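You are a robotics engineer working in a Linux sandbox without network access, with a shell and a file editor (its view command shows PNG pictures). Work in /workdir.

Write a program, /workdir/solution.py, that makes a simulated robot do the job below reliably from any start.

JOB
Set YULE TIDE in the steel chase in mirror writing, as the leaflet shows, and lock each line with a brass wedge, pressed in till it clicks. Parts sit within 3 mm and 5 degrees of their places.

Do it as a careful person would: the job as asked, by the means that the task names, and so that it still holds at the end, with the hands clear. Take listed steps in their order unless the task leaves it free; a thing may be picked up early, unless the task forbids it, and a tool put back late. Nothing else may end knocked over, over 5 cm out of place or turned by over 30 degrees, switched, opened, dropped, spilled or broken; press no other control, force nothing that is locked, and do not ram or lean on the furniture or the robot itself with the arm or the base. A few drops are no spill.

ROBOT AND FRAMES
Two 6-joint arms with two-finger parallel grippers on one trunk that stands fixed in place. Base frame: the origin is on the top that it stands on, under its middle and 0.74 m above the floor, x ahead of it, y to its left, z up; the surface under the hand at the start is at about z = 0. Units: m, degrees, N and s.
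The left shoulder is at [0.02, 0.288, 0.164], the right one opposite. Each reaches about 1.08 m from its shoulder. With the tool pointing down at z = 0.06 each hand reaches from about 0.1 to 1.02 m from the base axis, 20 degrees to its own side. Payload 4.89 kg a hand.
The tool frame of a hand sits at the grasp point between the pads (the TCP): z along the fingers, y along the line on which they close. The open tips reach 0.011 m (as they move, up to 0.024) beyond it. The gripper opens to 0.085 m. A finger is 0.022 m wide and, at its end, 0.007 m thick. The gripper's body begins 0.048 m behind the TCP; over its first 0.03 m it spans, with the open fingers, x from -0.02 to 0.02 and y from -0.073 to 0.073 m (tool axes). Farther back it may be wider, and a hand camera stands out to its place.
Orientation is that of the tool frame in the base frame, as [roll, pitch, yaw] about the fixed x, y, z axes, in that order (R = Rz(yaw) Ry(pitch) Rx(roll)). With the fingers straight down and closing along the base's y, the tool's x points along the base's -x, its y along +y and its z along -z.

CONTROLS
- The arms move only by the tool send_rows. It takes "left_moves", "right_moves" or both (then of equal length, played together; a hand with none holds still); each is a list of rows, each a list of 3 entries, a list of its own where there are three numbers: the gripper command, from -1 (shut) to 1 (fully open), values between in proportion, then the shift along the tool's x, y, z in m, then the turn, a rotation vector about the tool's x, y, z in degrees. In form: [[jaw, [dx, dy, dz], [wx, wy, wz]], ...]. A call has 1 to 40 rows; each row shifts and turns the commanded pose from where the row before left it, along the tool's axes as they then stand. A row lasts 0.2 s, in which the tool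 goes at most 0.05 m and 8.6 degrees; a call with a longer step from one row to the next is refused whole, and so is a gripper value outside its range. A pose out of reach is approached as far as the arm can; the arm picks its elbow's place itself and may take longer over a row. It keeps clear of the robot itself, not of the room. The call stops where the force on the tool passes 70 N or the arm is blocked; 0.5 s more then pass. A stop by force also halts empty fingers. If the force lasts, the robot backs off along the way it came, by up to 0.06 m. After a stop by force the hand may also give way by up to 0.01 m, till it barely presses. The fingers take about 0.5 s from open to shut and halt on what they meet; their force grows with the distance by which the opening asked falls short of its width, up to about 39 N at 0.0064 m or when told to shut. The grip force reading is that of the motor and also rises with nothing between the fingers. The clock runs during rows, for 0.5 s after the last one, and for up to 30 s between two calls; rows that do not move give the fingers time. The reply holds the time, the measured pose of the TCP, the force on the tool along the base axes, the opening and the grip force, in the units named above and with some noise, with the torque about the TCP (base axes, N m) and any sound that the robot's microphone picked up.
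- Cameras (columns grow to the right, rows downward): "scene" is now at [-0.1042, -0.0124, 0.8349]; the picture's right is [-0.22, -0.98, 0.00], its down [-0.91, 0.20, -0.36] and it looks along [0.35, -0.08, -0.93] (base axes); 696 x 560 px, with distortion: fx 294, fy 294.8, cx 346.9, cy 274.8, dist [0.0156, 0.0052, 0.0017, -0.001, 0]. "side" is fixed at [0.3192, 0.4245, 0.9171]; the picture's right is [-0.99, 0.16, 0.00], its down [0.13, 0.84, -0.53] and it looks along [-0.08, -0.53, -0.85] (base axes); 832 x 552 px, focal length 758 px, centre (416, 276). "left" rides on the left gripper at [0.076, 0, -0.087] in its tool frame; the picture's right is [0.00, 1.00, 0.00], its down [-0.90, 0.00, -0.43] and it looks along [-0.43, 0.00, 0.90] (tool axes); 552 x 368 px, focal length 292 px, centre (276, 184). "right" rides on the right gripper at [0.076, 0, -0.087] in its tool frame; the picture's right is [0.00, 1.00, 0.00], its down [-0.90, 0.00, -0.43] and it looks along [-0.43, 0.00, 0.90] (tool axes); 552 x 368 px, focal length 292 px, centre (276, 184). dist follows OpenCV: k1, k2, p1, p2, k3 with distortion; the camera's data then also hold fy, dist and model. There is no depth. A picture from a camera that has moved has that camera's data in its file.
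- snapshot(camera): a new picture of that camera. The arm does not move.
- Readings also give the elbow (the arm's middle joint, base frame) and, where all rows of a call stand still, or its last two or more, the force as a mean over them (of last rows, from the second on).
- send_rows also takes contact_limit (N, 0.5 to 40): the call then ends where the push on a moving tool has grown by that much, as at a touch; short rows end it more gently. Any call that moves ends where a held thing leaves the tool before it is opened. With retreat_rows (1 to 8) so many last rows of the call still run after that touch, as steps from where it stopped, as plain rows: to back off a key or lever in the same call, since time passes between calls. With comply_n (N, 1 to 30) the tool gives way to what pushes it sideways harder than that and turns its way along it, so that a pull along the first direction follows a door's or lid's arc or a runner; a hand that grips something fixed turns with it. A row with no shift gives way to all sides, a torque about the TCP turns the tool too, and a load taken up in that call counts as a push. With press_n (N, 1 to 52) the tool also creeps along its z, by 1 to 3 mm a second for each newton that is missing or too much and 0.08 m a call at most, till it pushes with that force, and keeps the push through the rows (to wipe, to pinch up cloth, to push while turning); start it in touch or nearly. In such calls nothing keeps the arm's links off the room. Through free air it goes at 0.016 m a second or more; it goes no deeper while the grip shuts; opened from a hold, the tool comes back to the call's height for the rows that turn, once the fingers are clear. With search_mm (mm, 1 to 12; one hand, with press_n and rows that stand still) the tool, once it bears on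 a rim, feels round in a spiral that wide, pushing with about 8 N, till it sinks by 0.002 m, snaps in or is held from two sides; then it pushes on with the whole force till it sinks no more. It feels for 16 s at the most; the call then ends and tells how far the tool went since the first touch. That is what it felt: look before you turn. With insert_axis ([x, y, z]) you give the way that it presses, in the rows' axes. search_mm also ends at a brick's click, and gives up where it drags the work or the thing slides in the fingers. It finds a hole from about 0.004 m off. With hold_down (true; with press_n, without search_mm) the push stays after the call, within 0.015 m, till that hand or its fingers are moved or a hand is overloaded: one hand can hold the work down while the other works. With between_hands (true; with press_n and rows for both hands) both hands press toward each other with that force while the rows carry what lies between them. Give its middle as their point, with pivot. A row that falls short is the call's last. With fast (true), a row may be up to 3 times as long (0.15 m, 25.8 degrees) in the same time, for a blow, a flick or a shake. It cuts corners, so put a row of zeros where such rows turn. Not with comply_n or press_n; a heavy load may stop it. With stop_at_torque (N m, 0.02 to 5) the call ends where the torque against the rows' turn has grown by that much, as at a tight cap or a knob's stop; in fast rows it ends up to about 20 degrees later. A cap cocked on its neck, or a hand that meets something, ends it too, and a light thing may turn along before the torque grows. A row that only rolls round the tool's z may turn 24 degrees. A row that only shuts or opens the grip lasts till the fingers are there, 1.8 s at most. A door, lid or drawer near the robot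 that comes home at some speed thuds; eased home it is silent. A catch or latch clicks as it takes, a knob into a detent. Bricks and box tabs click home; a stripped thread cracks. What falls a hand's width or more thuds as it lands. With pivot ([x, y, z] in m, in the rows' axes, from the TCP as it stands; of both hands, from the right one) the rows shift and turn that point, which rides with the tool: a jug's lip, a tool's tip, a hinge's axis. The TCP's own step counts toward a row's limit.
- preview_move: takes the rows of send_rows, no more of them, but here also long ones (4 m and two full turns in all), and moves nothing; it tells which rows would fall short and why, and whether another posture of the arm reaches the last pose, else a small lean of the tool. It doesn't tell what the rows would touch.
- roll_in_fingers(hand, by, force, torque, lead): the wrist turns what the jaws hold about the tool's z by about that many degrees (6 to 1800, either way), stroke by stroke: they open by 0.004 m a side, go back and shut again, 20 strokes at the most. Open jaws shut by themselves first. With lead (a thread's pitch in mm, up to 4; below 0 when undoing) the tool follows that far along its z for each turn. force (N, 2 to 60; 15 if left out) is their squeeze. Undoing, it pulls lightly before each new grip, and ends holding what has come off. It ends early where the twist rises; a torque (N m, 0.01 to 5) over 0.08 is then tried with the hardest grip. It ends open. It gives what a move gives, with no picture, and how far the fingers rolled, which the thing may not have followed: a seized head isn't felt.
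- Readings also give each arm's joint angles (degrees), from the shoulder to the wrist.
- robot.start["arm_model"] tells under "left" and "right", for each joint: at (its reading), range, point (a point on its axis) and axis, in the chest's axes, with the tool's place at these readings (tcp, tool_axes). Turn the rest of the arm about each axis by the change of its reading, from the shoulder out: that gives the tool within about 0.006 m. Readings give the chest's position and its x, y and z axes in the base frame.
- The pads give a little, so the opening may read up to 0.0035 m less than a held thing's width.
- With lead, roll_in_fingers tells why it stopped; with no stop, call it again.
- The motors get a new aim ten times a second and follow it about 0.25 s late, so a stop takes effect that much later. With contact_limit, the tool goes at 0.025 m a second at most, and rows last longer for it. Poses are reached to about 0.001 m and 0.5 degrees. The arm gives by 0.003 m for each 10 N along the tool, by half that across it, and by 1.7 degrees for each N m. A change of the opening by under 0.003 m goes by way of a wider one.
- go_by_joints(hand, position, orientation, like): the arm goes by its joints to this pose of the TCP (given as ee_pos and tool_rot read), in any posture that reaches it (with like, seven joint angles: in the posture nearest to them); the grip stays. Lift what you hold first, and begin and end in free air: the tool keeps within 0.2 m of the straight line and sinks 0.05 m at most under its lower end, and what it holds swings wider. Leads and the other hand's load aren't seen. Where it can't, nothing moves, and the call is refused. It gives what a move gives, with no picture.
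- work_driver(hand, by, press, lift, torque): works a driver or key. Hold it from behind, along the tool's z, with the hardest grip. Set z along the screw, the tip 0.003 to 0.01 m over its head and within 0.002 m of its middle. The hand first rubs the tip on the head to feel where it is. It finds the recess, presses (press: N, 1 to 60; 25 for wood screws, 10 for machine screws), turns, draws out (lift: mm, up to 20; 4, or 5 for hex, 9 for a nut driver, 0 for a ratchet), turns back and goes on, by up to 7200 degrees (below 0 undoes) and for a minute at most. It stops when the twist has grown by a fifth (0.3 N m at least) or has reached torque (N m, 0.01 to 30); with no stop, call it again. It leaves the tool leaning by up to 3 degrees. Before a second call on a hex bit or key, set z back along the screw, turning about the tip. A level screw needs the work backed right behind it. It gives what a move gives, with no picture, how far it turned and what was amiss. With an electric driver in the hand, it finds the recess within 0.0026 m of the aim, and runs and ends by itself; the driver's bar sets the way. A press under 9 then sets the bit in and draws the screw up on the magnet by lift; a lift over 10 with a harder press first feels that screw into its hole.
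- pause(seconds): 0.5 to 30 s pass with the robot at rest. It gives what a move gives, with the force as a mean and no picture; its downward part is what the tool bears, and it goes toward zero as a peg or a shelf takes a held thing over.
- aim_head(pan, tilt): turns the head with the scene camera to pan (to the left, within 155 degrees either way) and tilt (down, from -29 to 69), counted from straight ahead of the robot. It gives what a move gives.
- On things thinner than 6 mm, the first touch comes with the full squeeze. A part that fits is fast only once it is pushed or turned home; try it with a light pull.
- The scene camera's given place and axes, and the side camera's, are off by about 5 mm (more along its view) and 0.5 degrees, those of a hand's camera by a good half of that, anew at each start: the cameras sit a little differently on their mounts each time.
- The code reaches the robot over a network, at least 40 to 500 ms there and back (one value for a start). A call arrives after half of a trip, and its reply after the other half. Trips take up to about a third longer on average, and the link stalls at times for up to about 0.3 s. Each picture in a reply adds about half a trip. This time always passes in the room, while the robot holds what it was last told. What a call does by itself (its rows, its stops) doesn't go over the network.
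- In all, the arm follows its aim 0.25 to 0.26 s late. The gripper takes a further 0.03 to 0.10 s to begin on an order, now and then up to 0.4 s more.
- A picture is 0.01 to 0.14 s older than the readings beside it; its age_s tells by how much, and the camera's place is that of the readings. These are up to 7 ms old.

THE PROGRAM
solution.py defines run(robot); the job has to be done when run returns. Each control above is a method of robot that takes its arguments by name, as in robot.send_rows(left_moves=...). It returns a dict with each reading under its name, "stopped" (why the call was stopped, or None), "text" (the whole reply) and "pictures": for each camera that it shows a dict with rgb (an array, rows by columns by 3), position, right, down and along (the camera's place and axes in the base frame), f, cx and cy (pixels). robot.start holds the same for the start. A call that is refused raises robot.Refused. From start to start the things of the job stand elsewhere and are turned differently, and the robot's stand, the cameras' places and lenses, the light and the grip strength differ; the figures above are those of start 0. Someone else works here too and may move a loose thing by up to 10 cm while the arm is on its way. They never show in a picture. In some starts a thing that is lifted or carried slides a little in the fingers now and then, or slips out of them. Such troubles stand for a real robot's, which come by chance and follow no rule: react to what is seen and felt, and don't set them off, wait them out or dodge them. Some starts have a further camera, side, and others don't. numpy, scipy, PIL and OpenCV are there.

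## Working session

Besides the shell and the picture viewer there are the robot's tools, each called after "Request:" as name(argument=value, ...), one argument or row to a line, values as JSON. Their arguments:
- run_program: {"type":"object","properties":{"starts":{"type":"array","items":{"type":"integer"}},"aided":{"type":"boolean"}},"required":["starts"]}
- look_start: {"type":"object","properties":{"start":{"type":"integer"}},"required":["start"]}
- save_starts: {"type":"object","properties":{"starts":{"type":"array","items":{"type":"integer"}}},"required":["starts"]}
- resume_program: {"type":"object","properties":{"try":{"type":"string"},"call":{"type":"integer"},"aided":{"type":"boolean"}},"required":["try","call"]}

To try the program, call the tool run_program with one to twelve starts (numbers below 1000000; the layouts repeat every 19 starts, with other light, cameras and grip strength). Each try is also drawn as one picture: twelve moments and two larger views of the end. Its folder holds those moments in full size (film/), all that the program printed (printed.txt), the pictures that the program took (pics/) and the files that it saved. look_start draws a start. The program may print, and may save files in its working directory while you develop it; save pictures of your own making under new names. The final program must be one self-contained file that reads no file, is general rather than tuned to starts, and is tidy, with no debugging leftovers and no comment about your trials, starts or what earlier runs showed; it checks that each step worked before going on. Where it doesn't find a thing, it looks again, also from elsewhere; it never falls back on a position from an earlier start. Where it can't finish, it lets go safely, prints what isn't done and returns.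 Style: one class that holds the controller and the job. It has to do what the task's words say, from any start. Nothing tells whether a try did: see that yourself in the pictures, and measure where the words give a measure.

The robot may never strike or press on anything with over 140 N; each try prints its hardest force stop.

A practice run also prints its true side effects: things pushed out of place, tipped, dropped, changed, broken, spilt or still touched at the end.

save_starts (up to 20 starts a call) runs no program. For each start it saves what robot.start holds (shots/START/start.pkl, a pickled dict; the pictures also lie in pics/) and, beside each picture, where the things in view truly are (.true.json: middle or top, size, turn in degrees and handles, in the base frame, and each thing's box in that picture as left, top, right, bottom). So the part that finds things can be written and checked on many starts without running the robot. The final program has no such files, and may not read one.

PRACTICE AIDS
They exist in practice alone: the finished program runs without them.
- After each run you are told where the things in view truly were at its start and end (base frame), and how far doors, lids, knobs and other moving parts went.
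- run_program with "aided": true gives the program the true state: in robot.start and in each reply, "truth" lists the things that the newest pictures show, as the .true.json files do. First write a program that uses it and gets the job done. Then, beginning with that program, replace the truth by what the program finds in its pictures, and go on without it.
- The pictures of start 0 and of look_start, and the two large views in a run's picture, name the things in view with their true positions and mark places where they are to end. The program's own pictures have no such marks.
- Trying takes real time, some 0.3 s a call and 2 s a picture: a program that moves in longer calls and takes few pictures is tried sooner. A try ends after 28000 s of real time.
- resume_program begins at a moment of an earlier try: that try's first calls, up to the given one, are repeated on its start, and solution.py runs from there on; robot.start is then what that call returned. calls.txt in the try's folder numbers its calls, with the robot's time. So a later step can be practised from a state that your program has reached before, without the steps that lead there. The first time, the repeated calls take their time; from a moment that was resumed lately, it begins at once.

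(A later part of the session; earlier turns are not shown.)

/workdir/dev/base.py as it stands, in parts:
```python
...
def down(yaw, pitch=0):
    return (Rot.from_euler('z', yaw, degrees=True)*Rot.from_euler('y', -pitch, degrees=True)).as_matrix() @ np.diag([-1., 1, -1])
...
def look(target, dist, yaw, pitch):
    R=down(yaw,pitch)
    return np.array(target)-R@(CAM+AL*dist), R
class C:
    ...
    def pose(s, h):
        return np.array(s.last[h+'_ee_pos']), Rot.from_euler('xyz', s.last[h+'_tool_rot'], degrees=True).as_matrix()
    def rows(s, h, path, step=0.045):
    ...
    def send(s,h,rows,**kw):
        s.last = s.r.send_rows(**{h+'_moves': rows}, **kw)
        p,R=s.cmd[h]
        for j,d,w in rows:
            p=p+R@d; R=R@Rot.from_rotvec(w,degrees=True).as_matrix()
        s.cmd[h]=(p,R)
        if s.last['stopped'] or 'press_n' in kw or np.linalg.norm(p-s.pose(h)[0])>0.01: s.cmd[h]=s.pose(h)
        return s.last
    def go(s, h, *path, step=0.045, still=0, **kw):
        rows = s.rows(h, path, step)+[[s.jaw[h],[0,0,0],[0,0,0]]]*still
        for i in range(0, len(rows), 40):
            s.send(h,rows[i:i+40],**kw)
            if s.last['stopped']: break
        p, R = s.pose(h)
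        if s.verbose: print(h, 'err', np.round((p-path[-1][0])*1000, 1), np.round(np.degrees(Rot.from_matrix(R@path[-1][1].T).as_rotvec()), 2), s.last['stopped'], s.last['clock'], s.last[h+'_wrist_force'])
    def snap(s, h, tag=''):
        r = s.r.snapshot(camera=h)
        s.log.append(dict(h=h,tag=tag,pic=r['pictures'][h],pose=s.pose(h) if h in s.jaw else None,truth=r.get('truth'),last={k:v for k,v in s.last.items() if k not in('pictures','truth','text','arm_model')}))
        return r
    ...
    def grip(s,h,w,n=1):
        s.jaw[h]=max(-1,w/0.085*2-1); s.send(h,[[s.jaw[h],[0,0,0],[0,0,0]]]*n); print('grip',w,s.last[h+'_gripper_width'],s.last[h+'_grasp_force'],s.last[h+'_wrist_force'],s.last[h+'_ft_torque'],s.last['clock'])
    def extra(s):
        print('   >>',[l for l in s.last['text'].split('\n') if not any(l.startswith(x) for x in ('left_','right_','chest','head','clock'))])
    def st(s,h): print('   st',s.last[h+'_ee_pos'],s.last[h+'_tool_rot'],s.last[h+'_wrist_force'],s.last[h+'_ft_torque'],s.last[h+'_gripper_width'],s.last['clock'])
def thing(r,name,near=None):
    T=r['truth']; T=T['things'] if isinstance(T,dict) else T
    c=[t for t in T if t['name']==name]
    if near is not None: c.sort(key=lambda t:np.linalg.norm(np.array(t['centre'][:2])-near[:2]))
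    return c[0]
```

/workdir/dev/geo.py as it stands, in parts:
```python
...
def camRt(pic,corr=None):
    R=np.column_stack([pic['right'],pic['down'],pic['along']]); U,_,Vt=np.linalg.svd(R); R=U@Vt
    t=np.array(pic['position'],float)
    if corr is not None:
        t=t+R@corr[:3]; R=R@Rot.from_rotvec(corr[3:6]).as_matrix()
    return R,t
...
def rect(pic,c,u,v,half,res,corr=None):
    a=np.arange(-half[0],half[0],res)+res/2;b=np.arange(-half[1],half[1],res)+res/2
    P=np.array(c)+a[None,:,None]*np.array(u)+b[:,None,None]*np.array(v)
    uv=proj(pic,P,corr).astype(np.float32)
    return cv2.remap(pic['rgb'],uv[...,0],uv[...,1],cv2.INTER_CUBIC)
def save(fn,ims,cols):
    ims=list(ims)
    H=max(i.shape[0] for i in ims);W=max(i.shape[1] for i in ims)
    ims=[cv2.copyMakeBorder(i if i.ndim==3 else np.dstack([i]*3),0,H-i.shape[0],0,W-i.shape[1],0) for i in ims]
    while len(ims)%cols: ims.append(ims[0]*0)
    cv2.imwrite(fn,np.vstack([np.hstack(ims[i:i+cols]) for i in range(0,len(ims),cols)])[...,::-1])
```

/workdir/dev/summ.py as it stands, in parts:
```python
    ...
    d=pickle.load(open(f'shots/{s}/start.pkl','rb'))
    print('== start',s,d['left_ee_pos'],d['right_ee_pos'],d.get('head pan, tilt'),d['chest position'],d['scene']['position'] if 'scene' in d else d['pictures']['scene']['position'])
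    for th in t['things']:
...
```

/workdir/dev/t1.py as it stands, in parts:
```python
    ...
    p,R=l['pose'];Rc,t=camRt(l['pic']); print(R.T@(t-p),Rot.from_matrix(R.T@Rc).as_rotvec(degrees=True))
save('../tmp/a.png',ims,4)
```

```bash
cd /workdir; cat > dev/t3.py <<'E'
from geo import *
import json
ims=[]
for s in range(19):
    d=pickle.load(open(f'../shots/{s}/start.pkl','rb'));pic=d['pictures']['scene']
    print(s,pic['rgb'].shape,pic['position'],pic['along'],pic['f'],pic.get('dist'),pic.get('model'),d.get('head pan, tilt'),d['pictures']['left']['f'],d['pictures']['left']['rgb'].shape,d['pictures']['left'].get('dist'))
    im=rect(pic,[0.3,0,0.0],[0,-1,0],[-1,0,0],(0.95,0.6),0.004)
    for k in range(0,475,25): im[::4,k+12]=(255,255,0)
    for k in range(0,300,25): im[k,::4]=(255,255,0)
    cv2.circle(im,(237,225),4,(255,0,0),-1);cv2.putText(im,str(s),(5,25),0,0.9,(255,0,0),2)
    ims.append(im)
save('../tmp/a.png',ims,4)
E
cd dev; python3 t3.py
```

```text
0 (560, 696, 3) [-0.1042 -0.0124  0.8349] [ 0.3537 -0.0788 -0.932 ] 294.0 [ 0.0156  0.0052  0.0017 -0.001   0.    ] radial [-12.6, 68.8] 292.5 (368, 552, 3) None
1 (560, 696, 3) [ 0.0553 -0.0661  1.0292] [ 0.2534  0.303  -0.9187] 534.9 [ 0.0156  0.0052  0.0017 -0.001   0.    ] radial None 292.5 (368, 552, 3) None
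2 (560, 696, 3) [-0.0367 -0.0225  1.0694] [ 0.3112  0.0693 -0.9478] 512.3 [ 0.0156  0.0052  0.0017 -0.001   0.    ] radial None 292.5 (368, 552, 3) None
3 (560, 696, 3) [0.1164 0.1311 1.0419] [ 0.1205 -0.0175 -0.9926] 613.7 [ 0.0156  0.0052  0.0017 -0.001   0.    ] radial None 292.5 (368, 552, 3) None
4 (560, 696, 3) [-0.0969  0.0848  1.0316] [ 0.3605 -0.0423 -0.9318] 514.7 [ 0.0156  0.0052  0.0017 -0.001   0.    ] radial None 292.5 (368, 552, 3) None
5 (560, 696, 3) [ 0.0692 -0.0129  1.13  ] [ 0.2626  0.0947 -0.9602] 531.6 [ 0.0156  0.0052  0.0017 -0.001   0.    ] radial None 292.5 (368, 552, 3) None
6 (560, 696, 3) [ 0.0355 -0.0021  1.1235] [ 0.2552  0.0682 -0.9645] 416.5 [ 0.0156  0.0052  0.0017 -0.001   0.    ] radial None 292.5 (368, 552, 3) None
7 (560, 696, 3) [0.0592 0.0051 1.1249] [ 0.205   0.0307 -0.9783] 608.8 [ 0.0156  0.0052  0.0017 -0.001   0.    ] radial None 292.5 (368, 552, 3) None
8 (560, 696, 3) [0.0813 0.1362 1.0144] [ 0.1719 -0.2409 -0.9552] 505.6 [ 0.0156  0.0052  0.0017 -0.001   0.    ] radial None 292.5 (368, 552, 3) None
9 (560, 696, 3) [-0.0834  0.0819  0.9541] [ 0.413  -0.2216 -0.8834] 592.9 [ 0.0156  0.0052  0.0017 -0.001   0.    ] radial None 292.5 (368, 552, 3) None
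10 (560, 696, 3) [-0.0406  0.0026  1.0457] [ 0.313   0.0525 -0.9483] 583.6 [ 0.0156  0.0052  0.0017 -0.001   0.    ] radial None 292.5 (368, 552, 3) None
11 (560, 696, 3) [0.1015 0.0044 0.9999] [ 0.2739 -0.0294 -0.9613] 534.5 [ 0.0156  0.0052  0.0017 -0.001   0.    ] radial None 292.5 (368, 552, 3) None
12 (560, 696, 3) [0.0022 0.0736 1.1279] [ 0.2118  0.0572 -0.9756] 467.6 [ 0.0156  0.0052  0.0017 -0.001   0.    ] radial None 292.5 (368, 552, 3) None
13 (560, 696, 3) [ 0.0069 -0.0826  1.118 ] [ 0.3132 -0.0092 -0.9496] 575.2 [ 0.0156  0.0052  0.0017 -0.001   0.    ] radial None 292.5 (368, 552, 3) None
14 (560, 696, 3) [0.2523 0.1155 1.0136] [ 0.1372 -0.0394 -0.9898] 592.2 [ 0.0156  0.0052  0.0017 -0.001   0.    ] radial None 292.5 (368, 552, 3) None
15 (560, 696, 3) [ 0.0497 -0.1759  1.0713] [ 0.2552  0.3104 -0.9157] 530.3 [ 0.0156  0.0052  0.0017 -0.001   0.    ] radial None 292.5 (368, 552, 3) None
16 (560, 696, 3) [ 0.0364 -0.0498  1.0446] [ 0.2751  0.1296 -0.9526] 712.7 [ 0.0156  0.0052  0.0017 -0.001   0.    ] radial None 292.5 (368, 552, 3) None
17 (560, 696, 3) [0.133  0.0197 1.4128] [ 0.1161  0.0346 -0.9926] 588.7 [ 0.0156  0.0052  0.0017 -0.001   0.    ] radial None 292.5 (368, 552, 3) None
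18 (560, 696, 3) [ 0.4681 -0.4781  1.0707] [-0.2169  0.3893 -0.8952] 691.5 [ 0.0156  0.0052  0.0017 -0.001   0.    ] radial None 292.5 (368, 552, 3) None
```

View /workdir/tmp/a.png

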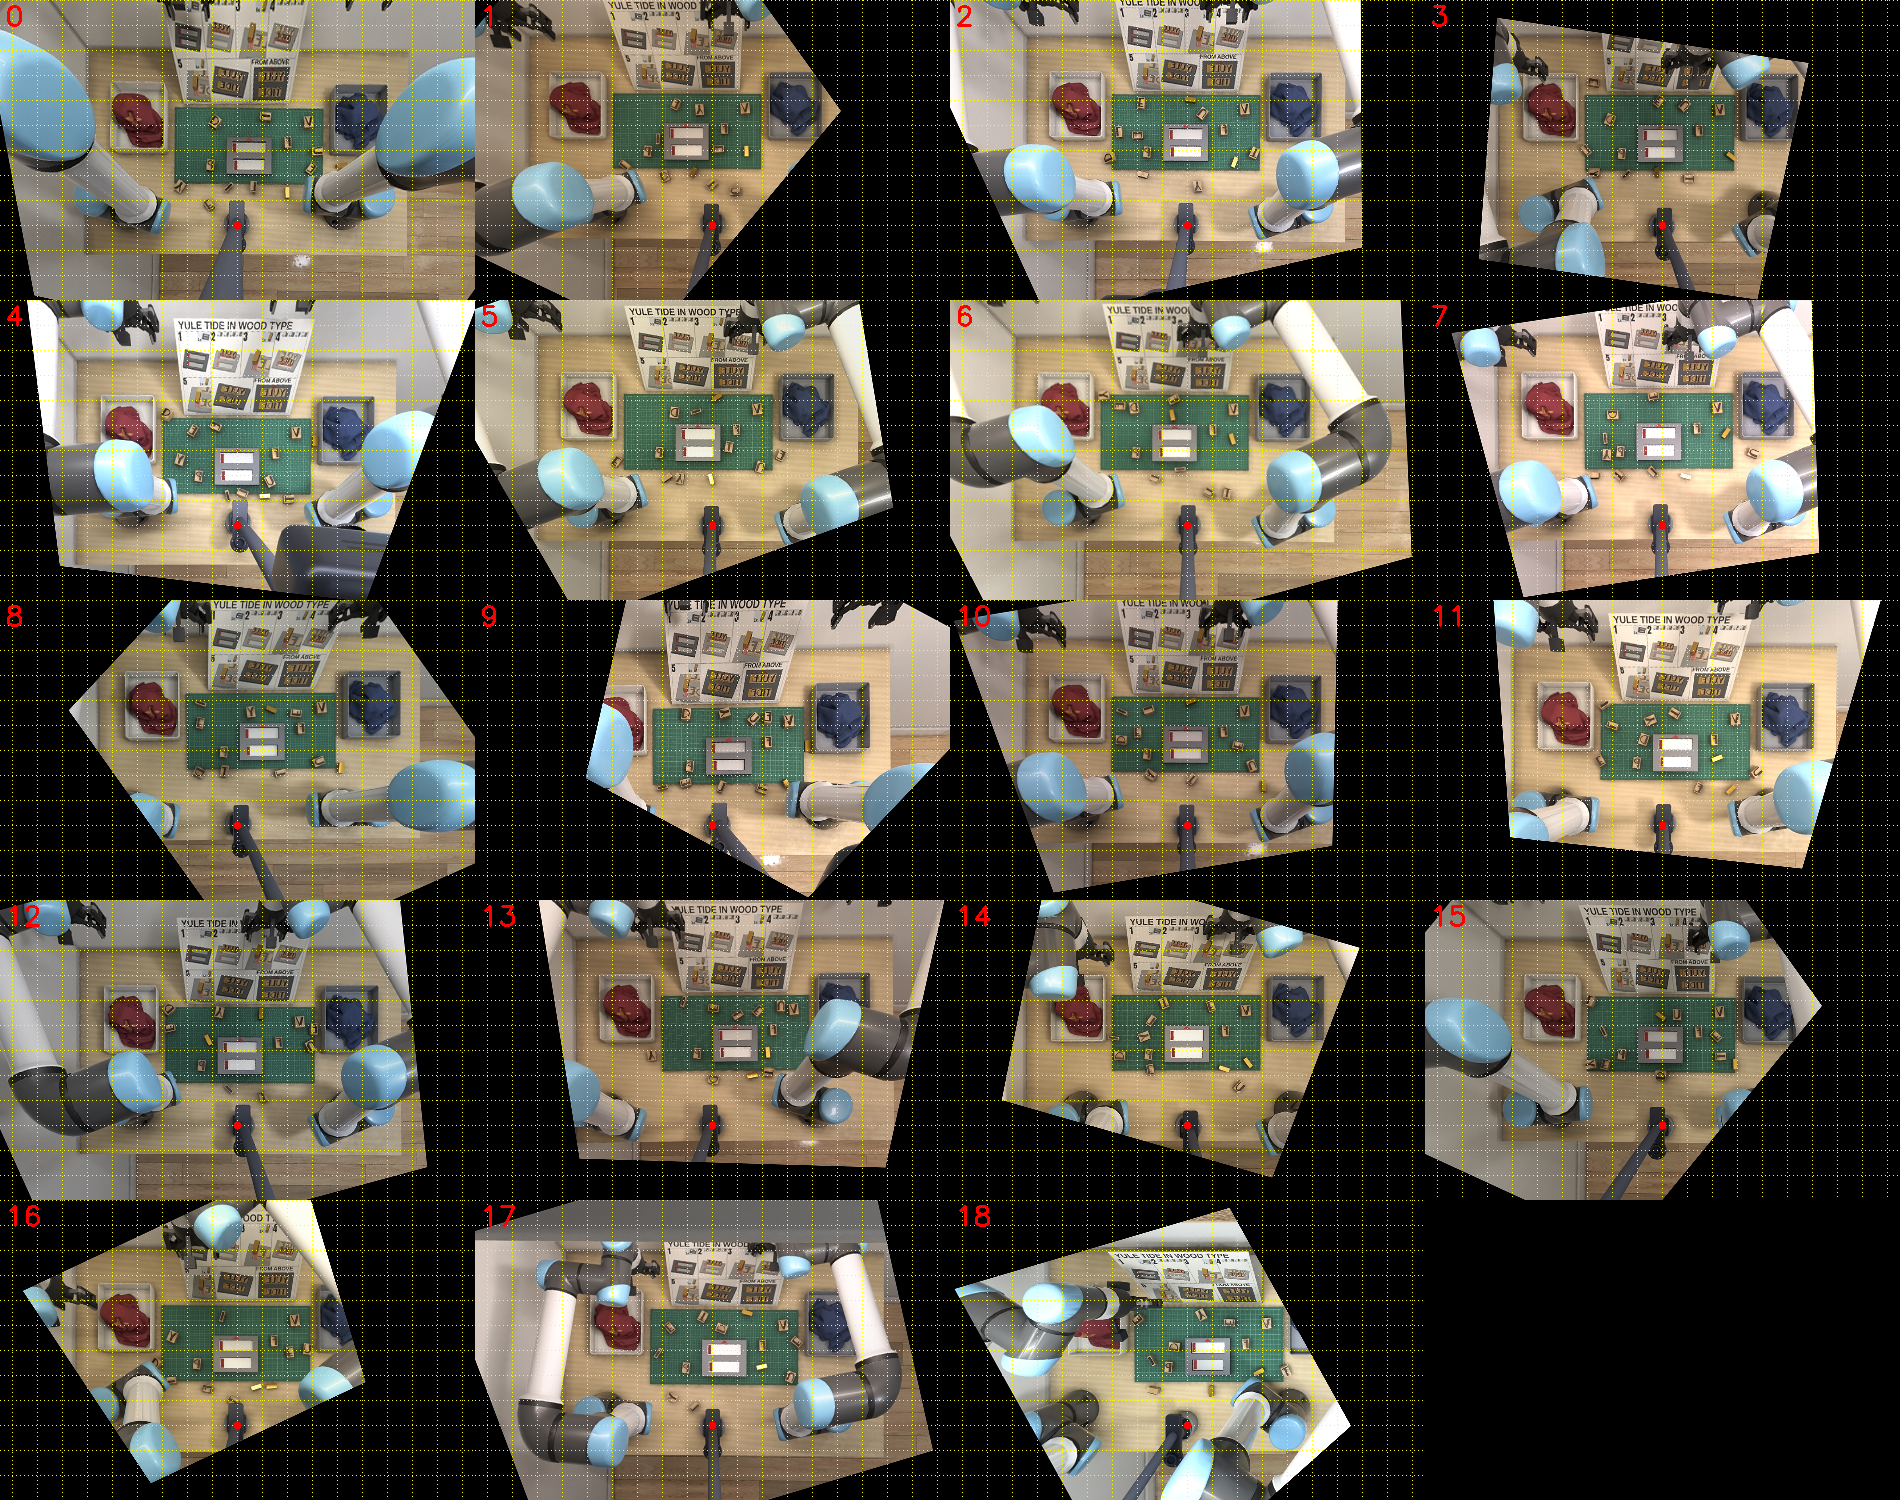

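```bash
cd /workdir; cat > dev/t4.py <<'E'
from geo import *
for s in range(19):
    d=pickle.load(open(f'../shots/{s}/start.pkl','rb'))
    print(s,d['left_joint angles'],d['left_tool_rot'],d['right_joint angles'],d['right_tool_rot'],d['arm_model']['left']['point'][0],d['arm_model']['right']['point'][0])
def fk(m,q):
    R=np.eye(3);t=np.zeros(3);pts=[]
    for a,p,ax,v in zip(m['at'],m['point'],m['axis'],q):
        p=np.array(p);pts.append(R@p+t)
        Q=Rot.from_rotvec(np.array(ax)*np.radians(v-a)).as_matrix()
        t=t+R@(p-Q@p);R=R@Q
    return R@m['tcp']+t,R@np.array(m['tool_axes']).T,np.array(pts)
d=pickle.load(open(f'../shots/0/start.pkl','rb'))
for h in ('left','right'):
    p,R,pts=fk(d['arm_model'][h],[0,0,0,90,90,90,0]);print(h,p,'\n',R,'\n',pts)
for run in ('003','004'):
  L=pickle.load(open(f'../runs/{run}_start0/log.pkl','rb'))
  for l in L[::2]:
    h=l['h'];p,R,_=fk(d['arm_model'][h],l['last'][h+'_joint angles']);print(h,(p+[0,0,.164]-l['pose'][0])*1000,Rot.from_matrix(R@l['pose'][1].T).as_rotvec(degrees=True))
E
cd dev; python3 t4.py
```

```text
0 [17.0, 8.8, 0.0, 93.0, 101.8, 90.0, 17.1] [180.0, 0.0, -179.9] [-5.8, -3.8, 0.0, 100.2, 96.4, 90.0, -5.9] [-180.0, 0.0, -180.0] [0.06, 0.42, 0.0] [0.06, -0.42, 0.0]
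1 [-21.8, -7.7, 0.0, 97.2, 89.5, 90.0, -21.8] [-180.0, 0.0, -180.0] [23.0, 14.4, 0.0, 76.6, 91.0, 90.0, 23.0] [-180.0, 0.0, -180.0] [0.06, 0.42, 0.0] [0.06, -0.42, 0.0]
2 [-6.8, -2.7, 0.0, 92.9, 90.2, 90.0, -6.8] [180.0, 0.0, -180.0] [18.5, 9.3, 0.0, 79.8, 89.0, 90.0, 18.5] [180.0, 0.0, -180.0] [0.06, 0.42, 0.0] [0.06, -0.42, 0.0]
3 [-20.0, -16.2, 0.0, 112.4, 96.2, 90.0, -20.0] [180.0, 0.0, 180.0] [29.5, 8.4, 0.0, 89.0, 97.4, 90.0, 29.5] [180.0, 0.0, 180.0] [0.06, 0.42, 0.0] [0.06, -0.42, 0.0]
4 [-4.2, -6.6, 0.0, 105.9, 99.3, 90.0, -4.2] [-180.0, 0.0, -180.0] [18.7, 9.5, 0.0, 81.6, 91.2, 90.0, 18.8] [180.0, 0.0, 180.0] [0.06, 0.42, 0.0] [0.06, -0.42, 0.0]
5 [-20.6, 0.1, 0.0, 91.1, 91.2, 90.0, -20.6] [-180.0, 0.0, 180.0] [19.1, 10.1, 0.0, 84.3, 94.4, 90.0, 19.1] [-180.0, 0.0, -180.0] [0.06, 0.42, 0.0] [0.06, -0.42, 0.0]
6 [-18.5, 9.8, 0.0, 80.3, 90.2, 90.0, -18.5] [180.0, 0.0, 180.0] [25.0, 17.5, 0.0, 82.4, 99.9, 90.0, 25.0] [-180.0, 0.0, 180.0] [0.06, 0.42, 0.0] [0.06, -0.42, 0.0]
7 [-18.0, -3.2, 0.0, 106.0, 102.8, 90.0, -18.0] [-180.0, 0.0, -180.0] [21.6, 13.9, 0.0, 88.2, 102.2, 90.0, 21.6] [180.0, 0.0, 180.0] [0.06, 0.42, 0.0] [0.06, -0.42, 0.0]
8 [11.6, 1.9, 0.0, 86.8, 88.8, 90.0, 11.6] [180.0, 0.0, -180.0] [1.1, 4.5, 0.0, 94.0, 98.4, 90.0, 1.1] [-180.0, 0.0, 180.0] [0.06, 0.42, 0.0] [0.06, -0.42, 0.0]
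9 [19.2, 10.2, 0.0, 83.7, 94.0, 90.0, 19.2] [180.0, 0.0, 180.0] [-2.9, -12.0, 0.0, 99.5, 87.6, 90.0, -2.8] [-180.0, 0.1, -180.0] [0.06, 0.42, 0.0] [0.06, -0.42, 0.0]
10 [-15.1, -8.6, 0.0, 104.6, 96.0, 90.0, -15.1] [-180.0, 0.0, 180.0] [19.5, 10.9, 0.0, 87.2, 98.1, 90.0, 19.4] [180.0, 0.0, -180.0] [0.06, 0.42, 0.0] [0.06, -0.42, 0.0]
11 [6.2, -3.5, 0.0, 93.4, 89.9, 90.0, 6.2] [-180.0, 0.0, -180.0] [9.8, 9.5, 0.0, 81.3, 90.9, 90.0, 9.8] [-180.0, 0.0, 180.0] [0.06, 0.42, 0.0] [0.06, -0.42, 0.0]
12 [-20.7, -5.6, 0.0, 95.6, 89.9, 90.0, -20.7] [180.0, 0.0, -180.0] [24.0, 15.9, 0.0, 81.0, 97.0, 90.0, 24.0] [-180.0, 0.0, 180.0] [0.06, 0.42, 0.0] [0.06, -0.42, 0.0]
13 [18.2, 9.1, 0.0, 85.0, 94.1, 90.0, 18.2] [180.0, 0.0, 180.0] [-17.9, 9.8, 0.0, 81.9, 91.7, 90.0, -17.9] [-180.0, 0.0, -180.0] [0.06, 0.42, 0.0] [0.06, -0.42, 0.0]
14 [-2.2, -4.8, 0.0, 97.4, 92.6, 90.0, -2.2] [-180.0, 0.0, -180.0] [19.3, 20.9, 0.0, 77.0, 98.0, 90.0, 19.3] [-180.0, 0.0, -180.0] [0.06, 0.42, 0.0] [0.06, -0.42, 0.0]
15 [-6.8, 16.5, 0.0, 79.8, 96.2, 90.0, -6.9] [180.0, 0.0, -180.0] [10.5, 1.2, 0.0, 95.6, 96.7, 89.9, 10.5] [179.9, 0.0, 180.0] [0.06, 0.42, 0.0] [0.06, -0.42, 0.0]
16 [-32.9, -34.5, 0.0, 121.8, 87.3, 90.0, -32.9] [180.0, 0.0, -180.0] [39.6, 20.1, 0.0, 68.1, 88.2, 90.0, 39.6] [180.0, 0.0, -180.0] [0.06, 0.42, 0.0] [0.06, -0.42, 0.0]
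17 [5.7, -3.5, 0.0, 101.7, 98.3, 90.0, 5.7] [-180.0, 0.0, 180.0] [11.1, 11.5, 0.0, 90.6, 102.1, 90.0, 11.1] [-180.0, 0.0, -180.0] [0.06, 0.42, 0.0] [0.06, -0.42, 0.0]
18 [33.1, 12.6, 0.0, 83.1, 95.7, 90.0, 33.2] [-180.0, 0.0, -179.9] [-38.2, -1.6, 0.0, 102.0, 100.4, 90.0, -38.2] [-180.0, 0.0, 180.0] [0.06, 0.42, 0.0] [0.06, -0.42, 0.0]
left [0.552 0.286 0.183] 
 [[-1.     -0.0001 -0.0001]
 [-0.0001  1.     -0.0001]
 [ 0.0001 -0.0001 -1.    ]] 
 [[0.06   0.42   0.    ]
 [0.06   0.282  0.    ]
 [0.06   0.282  0.    ]
 [0.06   0.413  0.425 ]
 [0.452  0.413  0.425 ]
 [0.452  0.286  0.425 ]
 [0.552  0.286  0.3251]]
right [ 0.552  -0.286   0.1829] 
 [[-1.     -0.0001  0.    ]
 [-0.0001  1.      0.    ]
 [-0.      0.     -1.    ]] 
 [[ 0.06   -0.42    0.    ]
 [ 0.06   -0.282   0.    ]
 [ 0.06   -0.282   0.    ]
 [ 0.06   -0.413   0.4251]
 [ 0.452  -0.413   0.425 ]
 [ 0.452  -0.2861  0.425 ]
 [ 0.552  -0.286   0.325 ]]
left [ 0.2602  0.4341 -0.1826] [0.0584 0.0119 0.0971]
left [-0.1286 -0.1843  0.2742] [ 0.0074 -0.0565  0.0206]
left [-0.1817 -0.129   0.0859] [-0.0319 -0.017  -0.1025]
left [-0.1334 -0.406   0.6466] [-0.0448 -0.0859 -0.006 ]
left [-0.1817 -0.2989  0.198 ] [-0.0175  0.0432 -0.0625]
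left [-0.3169 -0.273  -0.5845] [0.0361 0.0874 0.0546]
left [ 0.222   0.3273 -0.7424] [ 0.0246 -0.0322  0.0044]
left [ 0.0989 -0.5462  0.3541] [-0.0881 -0.0291  0.0441]
left [-0.3732 -0.1633 -0.4202] [ 0.0559  0.1137 -0.0447]
right [ 0.1687 -0.0834  0.1658] [-0.0205 -0.0857 -0.0571]
right [-0.2828  0.2205 -0.3136] [ 0.0263  0.0585 -0.0479]
right [-0.2828  0.2205 -0.3136] [ 0.0263  0.0585 -0.0479]
left [-0.3301 -0.2682 -0.4424] [-0.0113  0.0468 -0.0955]
left [-0.5532 -0.118   0.2544] [ 0.0187 -0.0347 -0.0957]
left [ 0.5297 -0.3394  0.1589] [-0.03    0.0263  0.0046]
left [-0.4316  0.1697 -0.6209] [ 0.052  -0.0171  0.0046]
left [-0.2462  0.3074 -0.0619] [ 0.0707 -0.0218  0.004 ]
left [ 0.4552  0.0214 -0.3205] [0.0422 0.0492 0.0047]
left [0.4085 0.3433 0.4626] [0.0422 0.0492 0.0047]
left [ 0.1401 -0.1469  0.5109] [-0.0793  0.0062 -0.0041]
left [ 0.6179 -0.0593  0.062 ] [-0.0314 -0.0325  0.0846]
left [ 0.0898 -0.4051  0.5172] [-0.0522 -0.0609 -0.0927]
```

```bash
cd /workdir; cat > dev/kin.py <<'E'
import numpy as np
from scipy.spatial.transform import Rotation as Rot
def unit(v): return v/np.linalg.norm(v,axis=-1,keepdims=True)
def ik(h,p,R):
    """returns joints (deg) and link points in the base frame"""
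    s=1 if h=='right' else -1
    M=np.array([1,s,1.]); base=np.array([0.06,-0.42,0.164])
    p=np.array(p)*M; z=R[:,2]*M; x=R[:,0]*M
    W=p-0.242*z; d=W-base; r=np.hypot(d[0],d[1])
    if r<0.135: return None
    j1=np.arctan2(d[1],d[0])-np.arcsin(0.134/r)
    f=np.array([np.cos(j1),np.sin(j1),0]);n=np.array([-f[1],f[0],0]);up=np.array([0,0,1.])
    a=unit(np.cross(z,n)); j5=np.arccos(z@n)
    w=d-0.1*a; u,v=w@f,w[2]; L=np.hypot(u,v)
    c=(L*L-0.425**2-0.392**2)/(2*0.425*0.392)
    if abs(c)>1: return None
    j3=np.arccos(c); j2=np.arctan2(u,v)-np.arctan2(0.392*np.sin(j3),0.425+0.392*c)
    j4=j2+j3+np.arctan2(a[2],a@f)
    j6=np.arctan2(np.cross(a,-x)@z,-x@a)
    el=base+0.425*(np.sin(j2)*f+np.cos(j2)*up); w1=base+u*f+v*up
    P=dict(base=base,sh=base+0.138*n,el0=el+0.138*n,el1=el+0.007*n,w1=w1+0.007*n,w2=w1+0.134*n,W=W,n=n,a=a,z=z)
    return np.degrees([j1,j2,j3,j4,j5,j6]),{k:v*M for k,v in P.items()}
if __name__=='__main__':
    import pickle;np.set_printoptions(suppress=True,precision=1)
    for l in pickle.load(open('../runs/003_start0/log.pkl','rb')):
        print(l['h'],ik(l['h'],*l['pose'])[0],l['last'][l['h']+'_joint angles'])
E
cd dev; python3 kin.py | sed -n '1,8p;17,20p'; cd ..
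cat > solution.py <<'E'
import sys,re; sys.path.insert(0,'/workdir/dev')
from base import *
from kin import ik
def run(robot):
    c = C(robot); rng=np.random.default_rng(0); out=[]
    def pv(h,jaw,*path):
        p,R=c.cmd[h];rows=[]
        for q,Q in path:
            rows.append([jaw,(R.T@(np.array(q)-p)).tolist(),Rot.from_matrix(R.T@Q).as_rotvec(degrees=True).tolist()]);p,R=np.array(q),Q
        try: return robot.preview_move(**{h+'_moves':rows})['text']
        except robot.Refused as e: return 'refused '+str(e)
    for h,o,s in (('left','right',-1),('right','left',1)):
        c.go(o,([0.45,s*0.36,0.36],down(0)))
        c.go(h,([0.38,-s*0.1,0.3],down(0)),([0.33,0,0.15],down(0)))
        c.grip(h,0.056)
        for k in range(330):
            kind=k%3; tgt=np.array([[0.06,-s*0.42],[0,0],[0.06,s*0.42]][kind])
            ang=[s*rng.uniform(-5,85),rng.uniform(-75,75),-s*rng.uniform(-5,85)][kind]
            d=np.array([np.cos(np.radians(ang)),np.sin(np.radians(ang))])
            z=rng.choice([0.03,0.04,0.1,0.2]); yaw=s*rng.uniform(-110,200)
            lean=rng.choice([0,0,15,30,45])
            R=down(yaw,lean)
            if R[:2,2]@d>0: R=down(yaw,-lean)
            A=np.r_[tgt+d*0.32,z];B=np.r_[tgt+d*0.04,z]
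            t=pv(h,c.jaw[h],([0.33,0,0.15],down(yaw/2)),([0.33,0,0.15],R),(A,R),(B,R))
            out.append(dict(h=h,kind=kind,A=A,B=B,R=R,t=t,other=c.pose(o)))
    pickle.dump(out,open('pv.pkl','wb'))
E
```

```text
left [ 38.9  19.7 100.9 100.6  74.5  35.9] [38.9, 19.7, 0.0, 100.9, 100.6, 74.5, 36.0]
left [ 49.5  10.  114.9 124.9  89.9  49.7] [49.5, 10.0, 0.0, 114.8, 124.8, 89.9, 49.7]
left [ 59.4  26.6  88.6  93.6 102.5 -28.4] [59.4, 26.6, 0.0, 88.6, 93.6, 102.5, -28.3]
left [ 51.4  10.8 113.9 124.7  90.3 -38.7] [51.4, 10.8, 0.0, 113.9, 124.8, 90.3, -38.7]
left [ 51.    6.6 123.6 140.   90.9   6.5] [51.0, 6.6, 0.0, 123.6, 140.0, 90.9, 6.4]
left [ 43.    5.9 116.7 122.1  80.1  87.9] [43.0, 5.9, 0.0, 116.7, 122.0, 80.1, 87.9]
left [ 41.8   0.3 129.2 139.7  78.7 132.5] [41.9, 0.2, 0.0, 129.2, 139.7, 78.7, 132.5]
left [ 54.2  14.8 106.2 112.8  96.  144.7] [54.2, 14.8, 0.0, 106.2, 112.8, 96.0, 144.7]
left [ 44.   -5.3 136.8 127.3  98.9 114.6] [44.0, -5.2, 0.0, 136.8, 127.2, 98.9, 114.6]
right [-30.4 -29.  154.1 116.1  95.2 -30. ] [-30.4, -29.1, 0.0, 154.1, 116.1, 95.2, -30.0]
right [-35.9 -40.3 158.5 115.6  92.2 -35.8] [-35.9, -40.4, 0.0, 158.5, 115.6, 92.2, -35.8]
right [-35.8 -40.7 158.6 115.3  92.1 -38.7] [-35.9, -40.7, 0.0, 158.6, 115.2, 92.1, -38.7]
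```

Request:
run_program(
  starts=[0],
)

```text
start 0: the program ran to its end; ended at 214 s after 666 calls; force stops 0; side effects: none; picture: runs/005_start0/film.png
truly, at the start (base frame, m): letter y block middle [0.149, 0.223, 0.017], turned 54.0 degrees; letter u block middle [0.287, -0.31, 0.021], turned -177.0 degrees; letter l block middle [0.15, -0.062, 0.017], turned -93.0 degrees; letter e block middle [0.219, -0.287, 0.021], turned -126.0 degrees; letter t block middle [0.42, -0.107, 0.021], turned -5.0 degrees; letter i block middle [0.148, 0.035, 0.016], turned 47.0 degrees; letter d block middle [0.398, 0.088, 0.021], turned 54.0 degrees; letter e block middle [0.078, 0.111, 0.012], turned 127.0 degrees; brass wedge middle [0.239, -0.412, 0.01], turned -171.0 degrees; brass wedge middle [0.129, -0.197, 0.01], turned 91.0 degrees; type leaflet middle [0.578, 0.007, 0.133], turned -89.0 degrees; letter v block middle [0.4, -0.275, 0.021], turned -85.0 degrees; blue t-shirt middle [0.409, -0.459, 0.038]; grey shirt tray middle [0.405, -0.465, 0.025], turned -90.0 degrees; red t-shirt middle [0.4, 0.379, 0.039]; white shirt tray middle [0.405, 0.375, 0.025], turned -90.0 degrees
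truly, at the end (base frame, m): letter y block middle [0.149, 0.223, 0.017], turned 54.0 degrees; letter u block middle [0.287, -0.31, 0.021], turned -177.0 degrees; letter l block middle [0.15, -0.062, 0.017], turned -93.0 degrees; letter e block middle [0.219, -0.287, 0.021], turned -126.0 degrees; letter t block middle [0.42, -0.107, 0.021], turned -5.0 degrees; letter i block middle [0.148, 0.035, 0.016], turned 47.0 degrees; letter d block middle [0.398, 0.088, 0.021], turned 54.0 degrees; letter e block middle [0.078, 0.111, 0.012], turned 127.0 degrees; brass wedge middle [0.239, -0.412, 0.01], turned -171.0 degrees; brass wedge middle [0.129, -0.197, 0.01], turned 91.0 degrees; type project board middle [0.315, -0.045, 0.005], turned -90.0 degrees; steel type chase middle [0.27, -0.045, 0.016], turned -90.0 degrees; letter p block middle [0.23, 0.105, 0.021], turned -96.0 degrees; letter f block middle [0.32, -0.195, 0.021], turned -87.0 degrees; type leaflet middle [0.578, 0.007, 0.133], turned -89.0 degrees; letter v block middle [0.4, -0.275, 0.021], turned -85.0 degrees
right err [-1.2 -0.3 -0.2] [ 0.1 -0.3  0. ] None 1.4 [-0.1, 0.3, -0.3]
left err [-1.   0.2  0.9] [0.2 0.  0.1] None 4.0 [-0.6, 0.1, -0.7]
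grip 0.056 0.0562 0.1 [-0.2, -0.2, 0.9] [0.02, 0.01, -0.02] 5.2
left err [ 0.5 -0.8  0. ] [-0.3  0.  -0. ] None 109.2 [-0.6, 1.1, -0.2]
right err [-1.2 -0.9 -0.4] [-0.1 -0.   0. ] None 112.6 [-0.2, 0.4, -0.2]
grip 0.056 0.0559 0.0 [-0.1, 0.3, -1.0] [0.01, -0.02, 0.0] 113.9
```

```bash
cd /workdir/dev; cat > t5.py <<'E'
import pickle,re,collections
from kin import *
from scipy.optimize import least_squares
np.set_printoptions(suppress=True,precision=3,linewidth=170)
D=pickle.load(open('../runs/005_start0/pv.pkl','rb'))
cnt=collections.Counter();S=[]
for d in D:
    m=re.search(r'\(row (\d): ([^;]*); short by ([\d.]+) m and ([\d.]+)',d['t'])
    key=(d['kind'],m.group(1),m.group(2)) if m else (d['kind'],d['t'][:40])
    cnt[key]+=1
    if m and m.group(1)=='4' and 'meet' in m.group(2):
        d['p']=d['B']+unit(d['A']-d['B'])*float(m.group(3));d['why']=m.group(2);S.append(d)
for k in sorted(cnt): print(k,cnt[k])
pickle.dump(S,open('../tmp/pvS.pkl','wb'))
def seg(a,b,n=12): return a+np.linspace(0,1,n)[:,None]*(b-a)
def parts(h,p,R):
    q,P=ik(h,p,R);n=P['n'];T=lambda *v:p+R@np.array(v)
    return dict(base=(seg(P['base']*[1,1,0],P['base']),0.065),sh=(seg(P['base'],P['sh']+0.02*n),0.06),up=(seg(P['sh'],P['el0'],30),0.05),elb=(seg(P['el0'],P['el1']),0.055),fore=(seg(P['el1'],P['w1'],30),0.038),w1=(seg(P['w1']-0.02*n,P['w2']),0.04),w2=(seg(P['w2'],P['W']),0.04),w3=(seg(P['W']-0.02*P['z'],T(0,0,-0.09)),0.04),
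      gr=(np.vstack([seg(T(0,-0.055,-0.08),T(0,0.055,-0.08)),seg(T(0,-0.045,-0.04),T(0,0.045,-0.04))]),0.018),fing=(np.vstack([seg(T(0,s*0.035,-0.04),T(0,s*0.031,0.012)) for s in (-1,1)]),0.011),cam=(seg(T(0.085,-0.01,-0.105),T(0.085,0.01,-0.105)),0.02))
pole=dict(pb=(seg(np.array([0,0,0]),np.array([0,0,0.06])),0.045),pl=(seg(np.array([-0.08,0,0.08]),np.array([0.05,0,0.08])),0.025),po=(seg(np.array([0,0,0.08]),np.array([-0.12,0,0.85]),60),0.02))
res=collections.defaultdict(list)
for d in S:
    A=parts(d['h'],d['p'],d['R']);o='left' if d['h']=='right' else 'right';B=parts(o,*d['other'])
    pr=[]
    for a in ('fore','w1','w2','w3','gr','fing','cam'):
        for pre,G in (('own',{k:A[k] for k in ('base','sh','up')+(('fore',) if a in('gr','fing','cam') else ())}),('oth',B),('pole',pole)):
            for b,(Q,r) in G.items():
                if a=='fore' and pre=='own' and b=='up': continue
                pr.append((np.linalg.norm(A[a][0][:,None]-Q,axis=-1).min()-r-A[a][1],a,pre+'.'+b))
    m=min(pr);res[(d['kind'],d['why'][15:],m[1],m[2])].append(m[0])
for k in sorted(res): print(k,len(res[k]),np.percentile(res[k],[0,25,50,75,100]))
E
python3 t5.py
```

```text
(0, '3', 'joint 6 at its end (1 is at the shoulder)') 6
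(0, '3', "the arm would meet the robot's body") 5
(0, '4', 'joint 6 at its end (1 is at the shoulder)') 12
(0, '4', "the arm would meet the robot's body") 197
(1, '3', 'joint 6 at its end (1 is at the shoulder)') 4
(1, '3', 'the arm would meet the other arm') 37
(1, '3', "the arm would meet the robot's body") 38
(1, '4', 'joint 6 at its end (1 is at the shoulder)') 3
(1, '4', 'the arm would meet the other arm') 10
(1, '4', "the arm would meet the robot's body") 99
(1, 'every row is in reach') 29
(2, '3', 'joint 3 at its end (1 is at the shoulder)') 1
(2, '3', 'the arm is stretched') 1
(2, '3', 'the arm would meet the other arm') 37
(2, '3', "the arm would meet the robot's body") 3
(2, '4', 'joint 3 at its end (1 is at the shoulder)') 1
(2, '4', 'the arm would meet the other arm') 162
(2, '4', "the arm would meet the robot's body") 15
(0, "eet the robot's body", 'cam', 'own.base') 4 [0.027 0.028 0.033 0.04  0.043]
(0, "eet the robot's body", 'cam', 'own.fore') 2 [0.021 0.022 0.022 0.023 0.023]
(0, "eet the robot's body", 'cam', 'own.sh') 60 [-0.006  0.01   0.02   0.027  0.047]
(0, "eet the robot's body", 'fing', 'own.base') 15 [0.003 0.007 0.021 0.031 0.043]
(0, "eet the robot's body", 'fing', 'own.sh') 41 [0.007 0.021 0.028 0.03  0.032]
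(0, "eet the robot's body", 'gr', 'own.base') 3 [0.019 0.02  0.02  0.031 0.043]
(0, "eet the robot's body", 'gr', 'own.sh') 23 [0.012 0.022 0.027 0.029 0.04 ]
(0, "eet the robot's body", 'w1', 'own.base') 44 [0.047 0.048 0.048 0.049 0.05 ]
(0, "eet the robot's body", 'w3', 'own.sh') 5 [0.042 0.043 0.044 0.045 0.046]
(1, 'eet the other arm', 'cam', 'oth.sh') 2 [0.012 0.012 0.013 0.013 0.013]
(1, 'eet the other arm', 'fing', 'oth.sh') 1 [0.019 0.019 0.019 0.019 0.019]
(1, 'eet the other arm', 'gr', 'oth.sh') 4 [0.013 0.013 0.017 0.022 0.025]
(1, 'eet the other arm', 'w3', 'oth.sh') 3 [0.018 0.018 0.019 0.023 0.027]
(1, "eet the robot's body", 'cam', 'pole.po') 10 [-0.021 -0.017 -0.016 -0.013 -0.009]
(1, "eet the robot's body", 'fing', 'pole.pb') 7 [-0.003  0.003  0.009  0.01   0.013]
(1, "eet the robot's body", 'fing', 'pole.pl') 27 [-0.027 -0.023 -0.017 -0.012 -0.005]
(1, "eet the robot's body", 'gr', 'own.sh') 1 [0.045 0.045 0.045 0.045 0.045]
(1, "eet the robot's body", 'gr', 'pole.pl') 44 [-0.04  -0.022 -0.013 -0.004  0.009]
(1, "eet the robot's body", 'gr', 'pole.po') 5 [-0.011 -0.007 -0.004 -0.003 -0.002]
(1, "eet the robot's body", 'w1', 'own.base') 2 [0.045 0.045 0.045 0.046 0.046]
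(1, "eet the robot's body", 'w3', 'pole.pl') 3 [-0.014 -0.012 -0.009 -0.009 -0.008]
(2, 'eet the other arm', 'cam', 'oth.base') 4 [0.01  0.011 0.012 0.013 0.014]
(2, 'eet the other arm', 'cam', 'oth.sh') 34 [-0.014 -0.003  0.008  0.015  0.021]
(2, 'eet the other arm', 'cam', 'oth.up') 4 [-0.01   0.001  0.011  0.018  0.02 ]
(2, 'eet the other arm', 'fing', 'oth.base') 1 [0.026 0.026 0.026 0.026 0.026]
(2, 'eet the other arm', 'fing', 'oth.sh') 37 [0.008 0.014 0.016 0.021 0.025]
(2, 'eet the other arm', 'gr', 'oth.sh') 46 [0.001 0.01  0.017 0.023 0.03 ]
(2, 'eet the other arm', 'gr', 'oth.up') 1 [0.026 0.026 0.026 0.026 0.026]
(2, 'eet the other arm', 'w1', 'oth.up') 3 [0.027 0.029 0.031 0.035 0.04 ]
(2, 'eet the other arm', 'w2', 'pole.po') 1 [-0.006 -0.006 -0.006 -0.006 -0.006]
(2, 'eet the other arm', 'w3', 'oth.sh') 30 [0.009 0.017 0.02  0.028 0.043]
(2, 'eet the other arm', 'w3', 'oth.up') 1 [0.015 0.015 0.015 0.015 0.015]
(2, "eet the robot's body", 'cam', 'oth.base') 1 [0.018 0.018 0.018 0.018 0.018]
(2, "eet the robot's body", 'cam', 'oth.sh') 1 [0.019 0.019 0.019 0.019 0.019]
(2, "eet the robot's body", 'fing', 'oth.base') 7 [0.025 0.028 0.029 0.033 0.034]
(2, "eet the robot's body", 'gr', 'oth.base') 1 [0.031 0.031 0.031 0.031 0.031]
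(2, "eet the robot's body", 'gr', 'oth.sh') 3 [0.024 0.027 0.03  0.031 0.031]
(2, "eet the robot's body", 'w2', 'oth.sh') 1 [0.027 0.027 0.027 0.027 0.027]
(2, "eet the robot's body", 'w2', 'pole.po') 1 [-0.017 -0.017 -0.017 -0.017 -0.017]
```

```bash
cd /workdir; cat > solution.py <<'E'
import sys,re; sys.path.insert(0,'/workdir/dev')
from base import *
from kin import ik
def wrap(a): return (a+180)%360-180
def run(robot):
    c = C(robot); c.verbose=False
    T=robot.start['truth']; T=T['things'] if isinstance(T,dict) else T
    ch=np.array([0.32,0.0055])
    yawnow={'left':0,'right':0}
    def mv(h,p,yaw,**kw):
        p0=c.cmd[h][0]; y0=yawnow[h]; n=int(abs(yaw-y0)//90)+1
        c.go(h,*[(p0+(np.array(p)-p0)*(i+1)/n,down(y0+(yaw-y0)*(i+1)/n)) for i in range(n)],**kw); yawnow[h]=yaw
        if np.linalg.norm(c.pose(h)[0]-p)>0.004 and not kw.get('contact_limit'): print('SHORT',p,yaw);c.extra()
    def park(h):
        s=1 if h=='left' else -1
        mv(h,np.r_[c.cmd[h][0][:2],0.2],yawnow[h]); mv(h,[0.45,s*0.36,0.33],0)
    for h,s in (('left',1),('right',-1)): mv(h,[0.45,s*0.36,0.33],0)
    used=[];cur=None
    for v,end,word in ((0.034,0.0657,'yulew'),(-0.034,0.0607,'tidew')):
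        right=end
        for L in word:
            nm='brass wedge' if L=='w' else f'letter {L} block'
            t=[t for t in T if t['name']==nm and t not in used][0];used.append(t)
            p=np.array(t['centre']);w=t['size'][0];top=t['foot_top_z'][1]-(0 if L=='w' else 0.003)
            h='left' if p[1]>0 else 'right'
            if cur and cur!=h: park(cur)
            cur=h; s=1 if h=='left' else -1
            off=max(0,0.013-w/2)
            bx=np.array([np.cos(np.radians(t['yaw'])),np.sin(np.radians(t['yaw'])),0])
            y=wrap(t['yaw']+s*30)-s*30; py=-90
            if abs(y+s*30)>120: y=wrap(t['yaw']+180+s*30)-s*30; py=90
            c.jaw[h]=1
            mv(h,np.r_[c.cmd[h][0][:2],0.14],yawnow[h])
            vy=0 if p[0]>0.22 else s*-60
            mv(h,np.r_[p[:2],0.14],vy)
            for pit,d in ((-22,0.15),(10,0.15)):
                c.go(h,look(np.r_[p[:2],top],d,vy,pit));c.snap(h,'look_'+L)
            g=np.r_[(p-bx*off)[:2],top-0.0075+0.0224]
            mv(h,g+[0,0,0.05],y);c.snap(h,'pre_'+L)
            c.grip(h,0.056)
            mv(h,g,y,step=0.012);c.grip(h,0)
            mv(h,g+[0,0,0.045],y);c.snap(h,'held_'+L)
            gap=0.0 if L=='w' else 0.005
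            u=right-w/2-off-gap
            if L=='w': u=-end+w/2-off
            q=np.array([ch[0]+v,ch[1]-u,0.012+(0.019 if L=='w' else 0.02)-0.0075+0.0224])
            mv(h,q+[0,0,0.04],py);mv(h,q+[0,0,0.014],py,step=0.01);c.snap(h,'over_'+L)
            mv(h,q+[0,0,-0.002],py,step=0.002,contact_limit=4);print(L,h,'depth',c.pose(h)[0]-q);c.st(h)
            if L=='w':
                c.snap(h,'touch_w')
                if c.pose(h)[0][2]-q[2]>0.008: c.send(h,[[-1,[0,0,0],[0,0,0]]]*3,press_n=8,search_mm=3);c.extra();c.st(h);c.snap(h,'touch_w')
                for F in (10,15,20,25,30,40):
                    c.send(h,[[-1,[0,0,0],[0,0,0]]]*4,press_n=F);print(F,c.pose(h)[0]-q);c.extra();c.st(h)
                    if 'click' in c.last['text']: break
            else:
                if c.pose(h)[0][2]-q[2]>0.003:
                    c.send(h,[[-1,[0,0,0],[0,0,0]]]*3,press_n=8,search_mm=3);c.extra();print('depth',c.pose(h)[0]-q)
                pp,R=c.cmd[h]
                c.go(h,(pp+[0,0,0.001],R),(pp+[0,-0.012,0.001],R),step=0.002,contact_limit=4);print('slid',c.pose(h)[0]-q-[0,-gap,0]);c.st(h)
            c.grip(h,0.052);c.extra()
            pp,R=c.cmd[h];c.go(h,(pp+[0,0,0.04],R));r=c.snap(h,'done_'+L);print(thing(r,nm,q))
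            right-=w
    c.jaw[h]=1
    mv(h,[0.3,0,0.14],0)
    for yaw,pitch,d in [(0,-25,0.17),(0,10,0.17),(-90,-20,0.2)]:
        c.go(h,look(np.r_[ch,0.03],d,yaw,pitch)); c.snap(h,'final')
    c.save()
E
```

```text
(no output)
```

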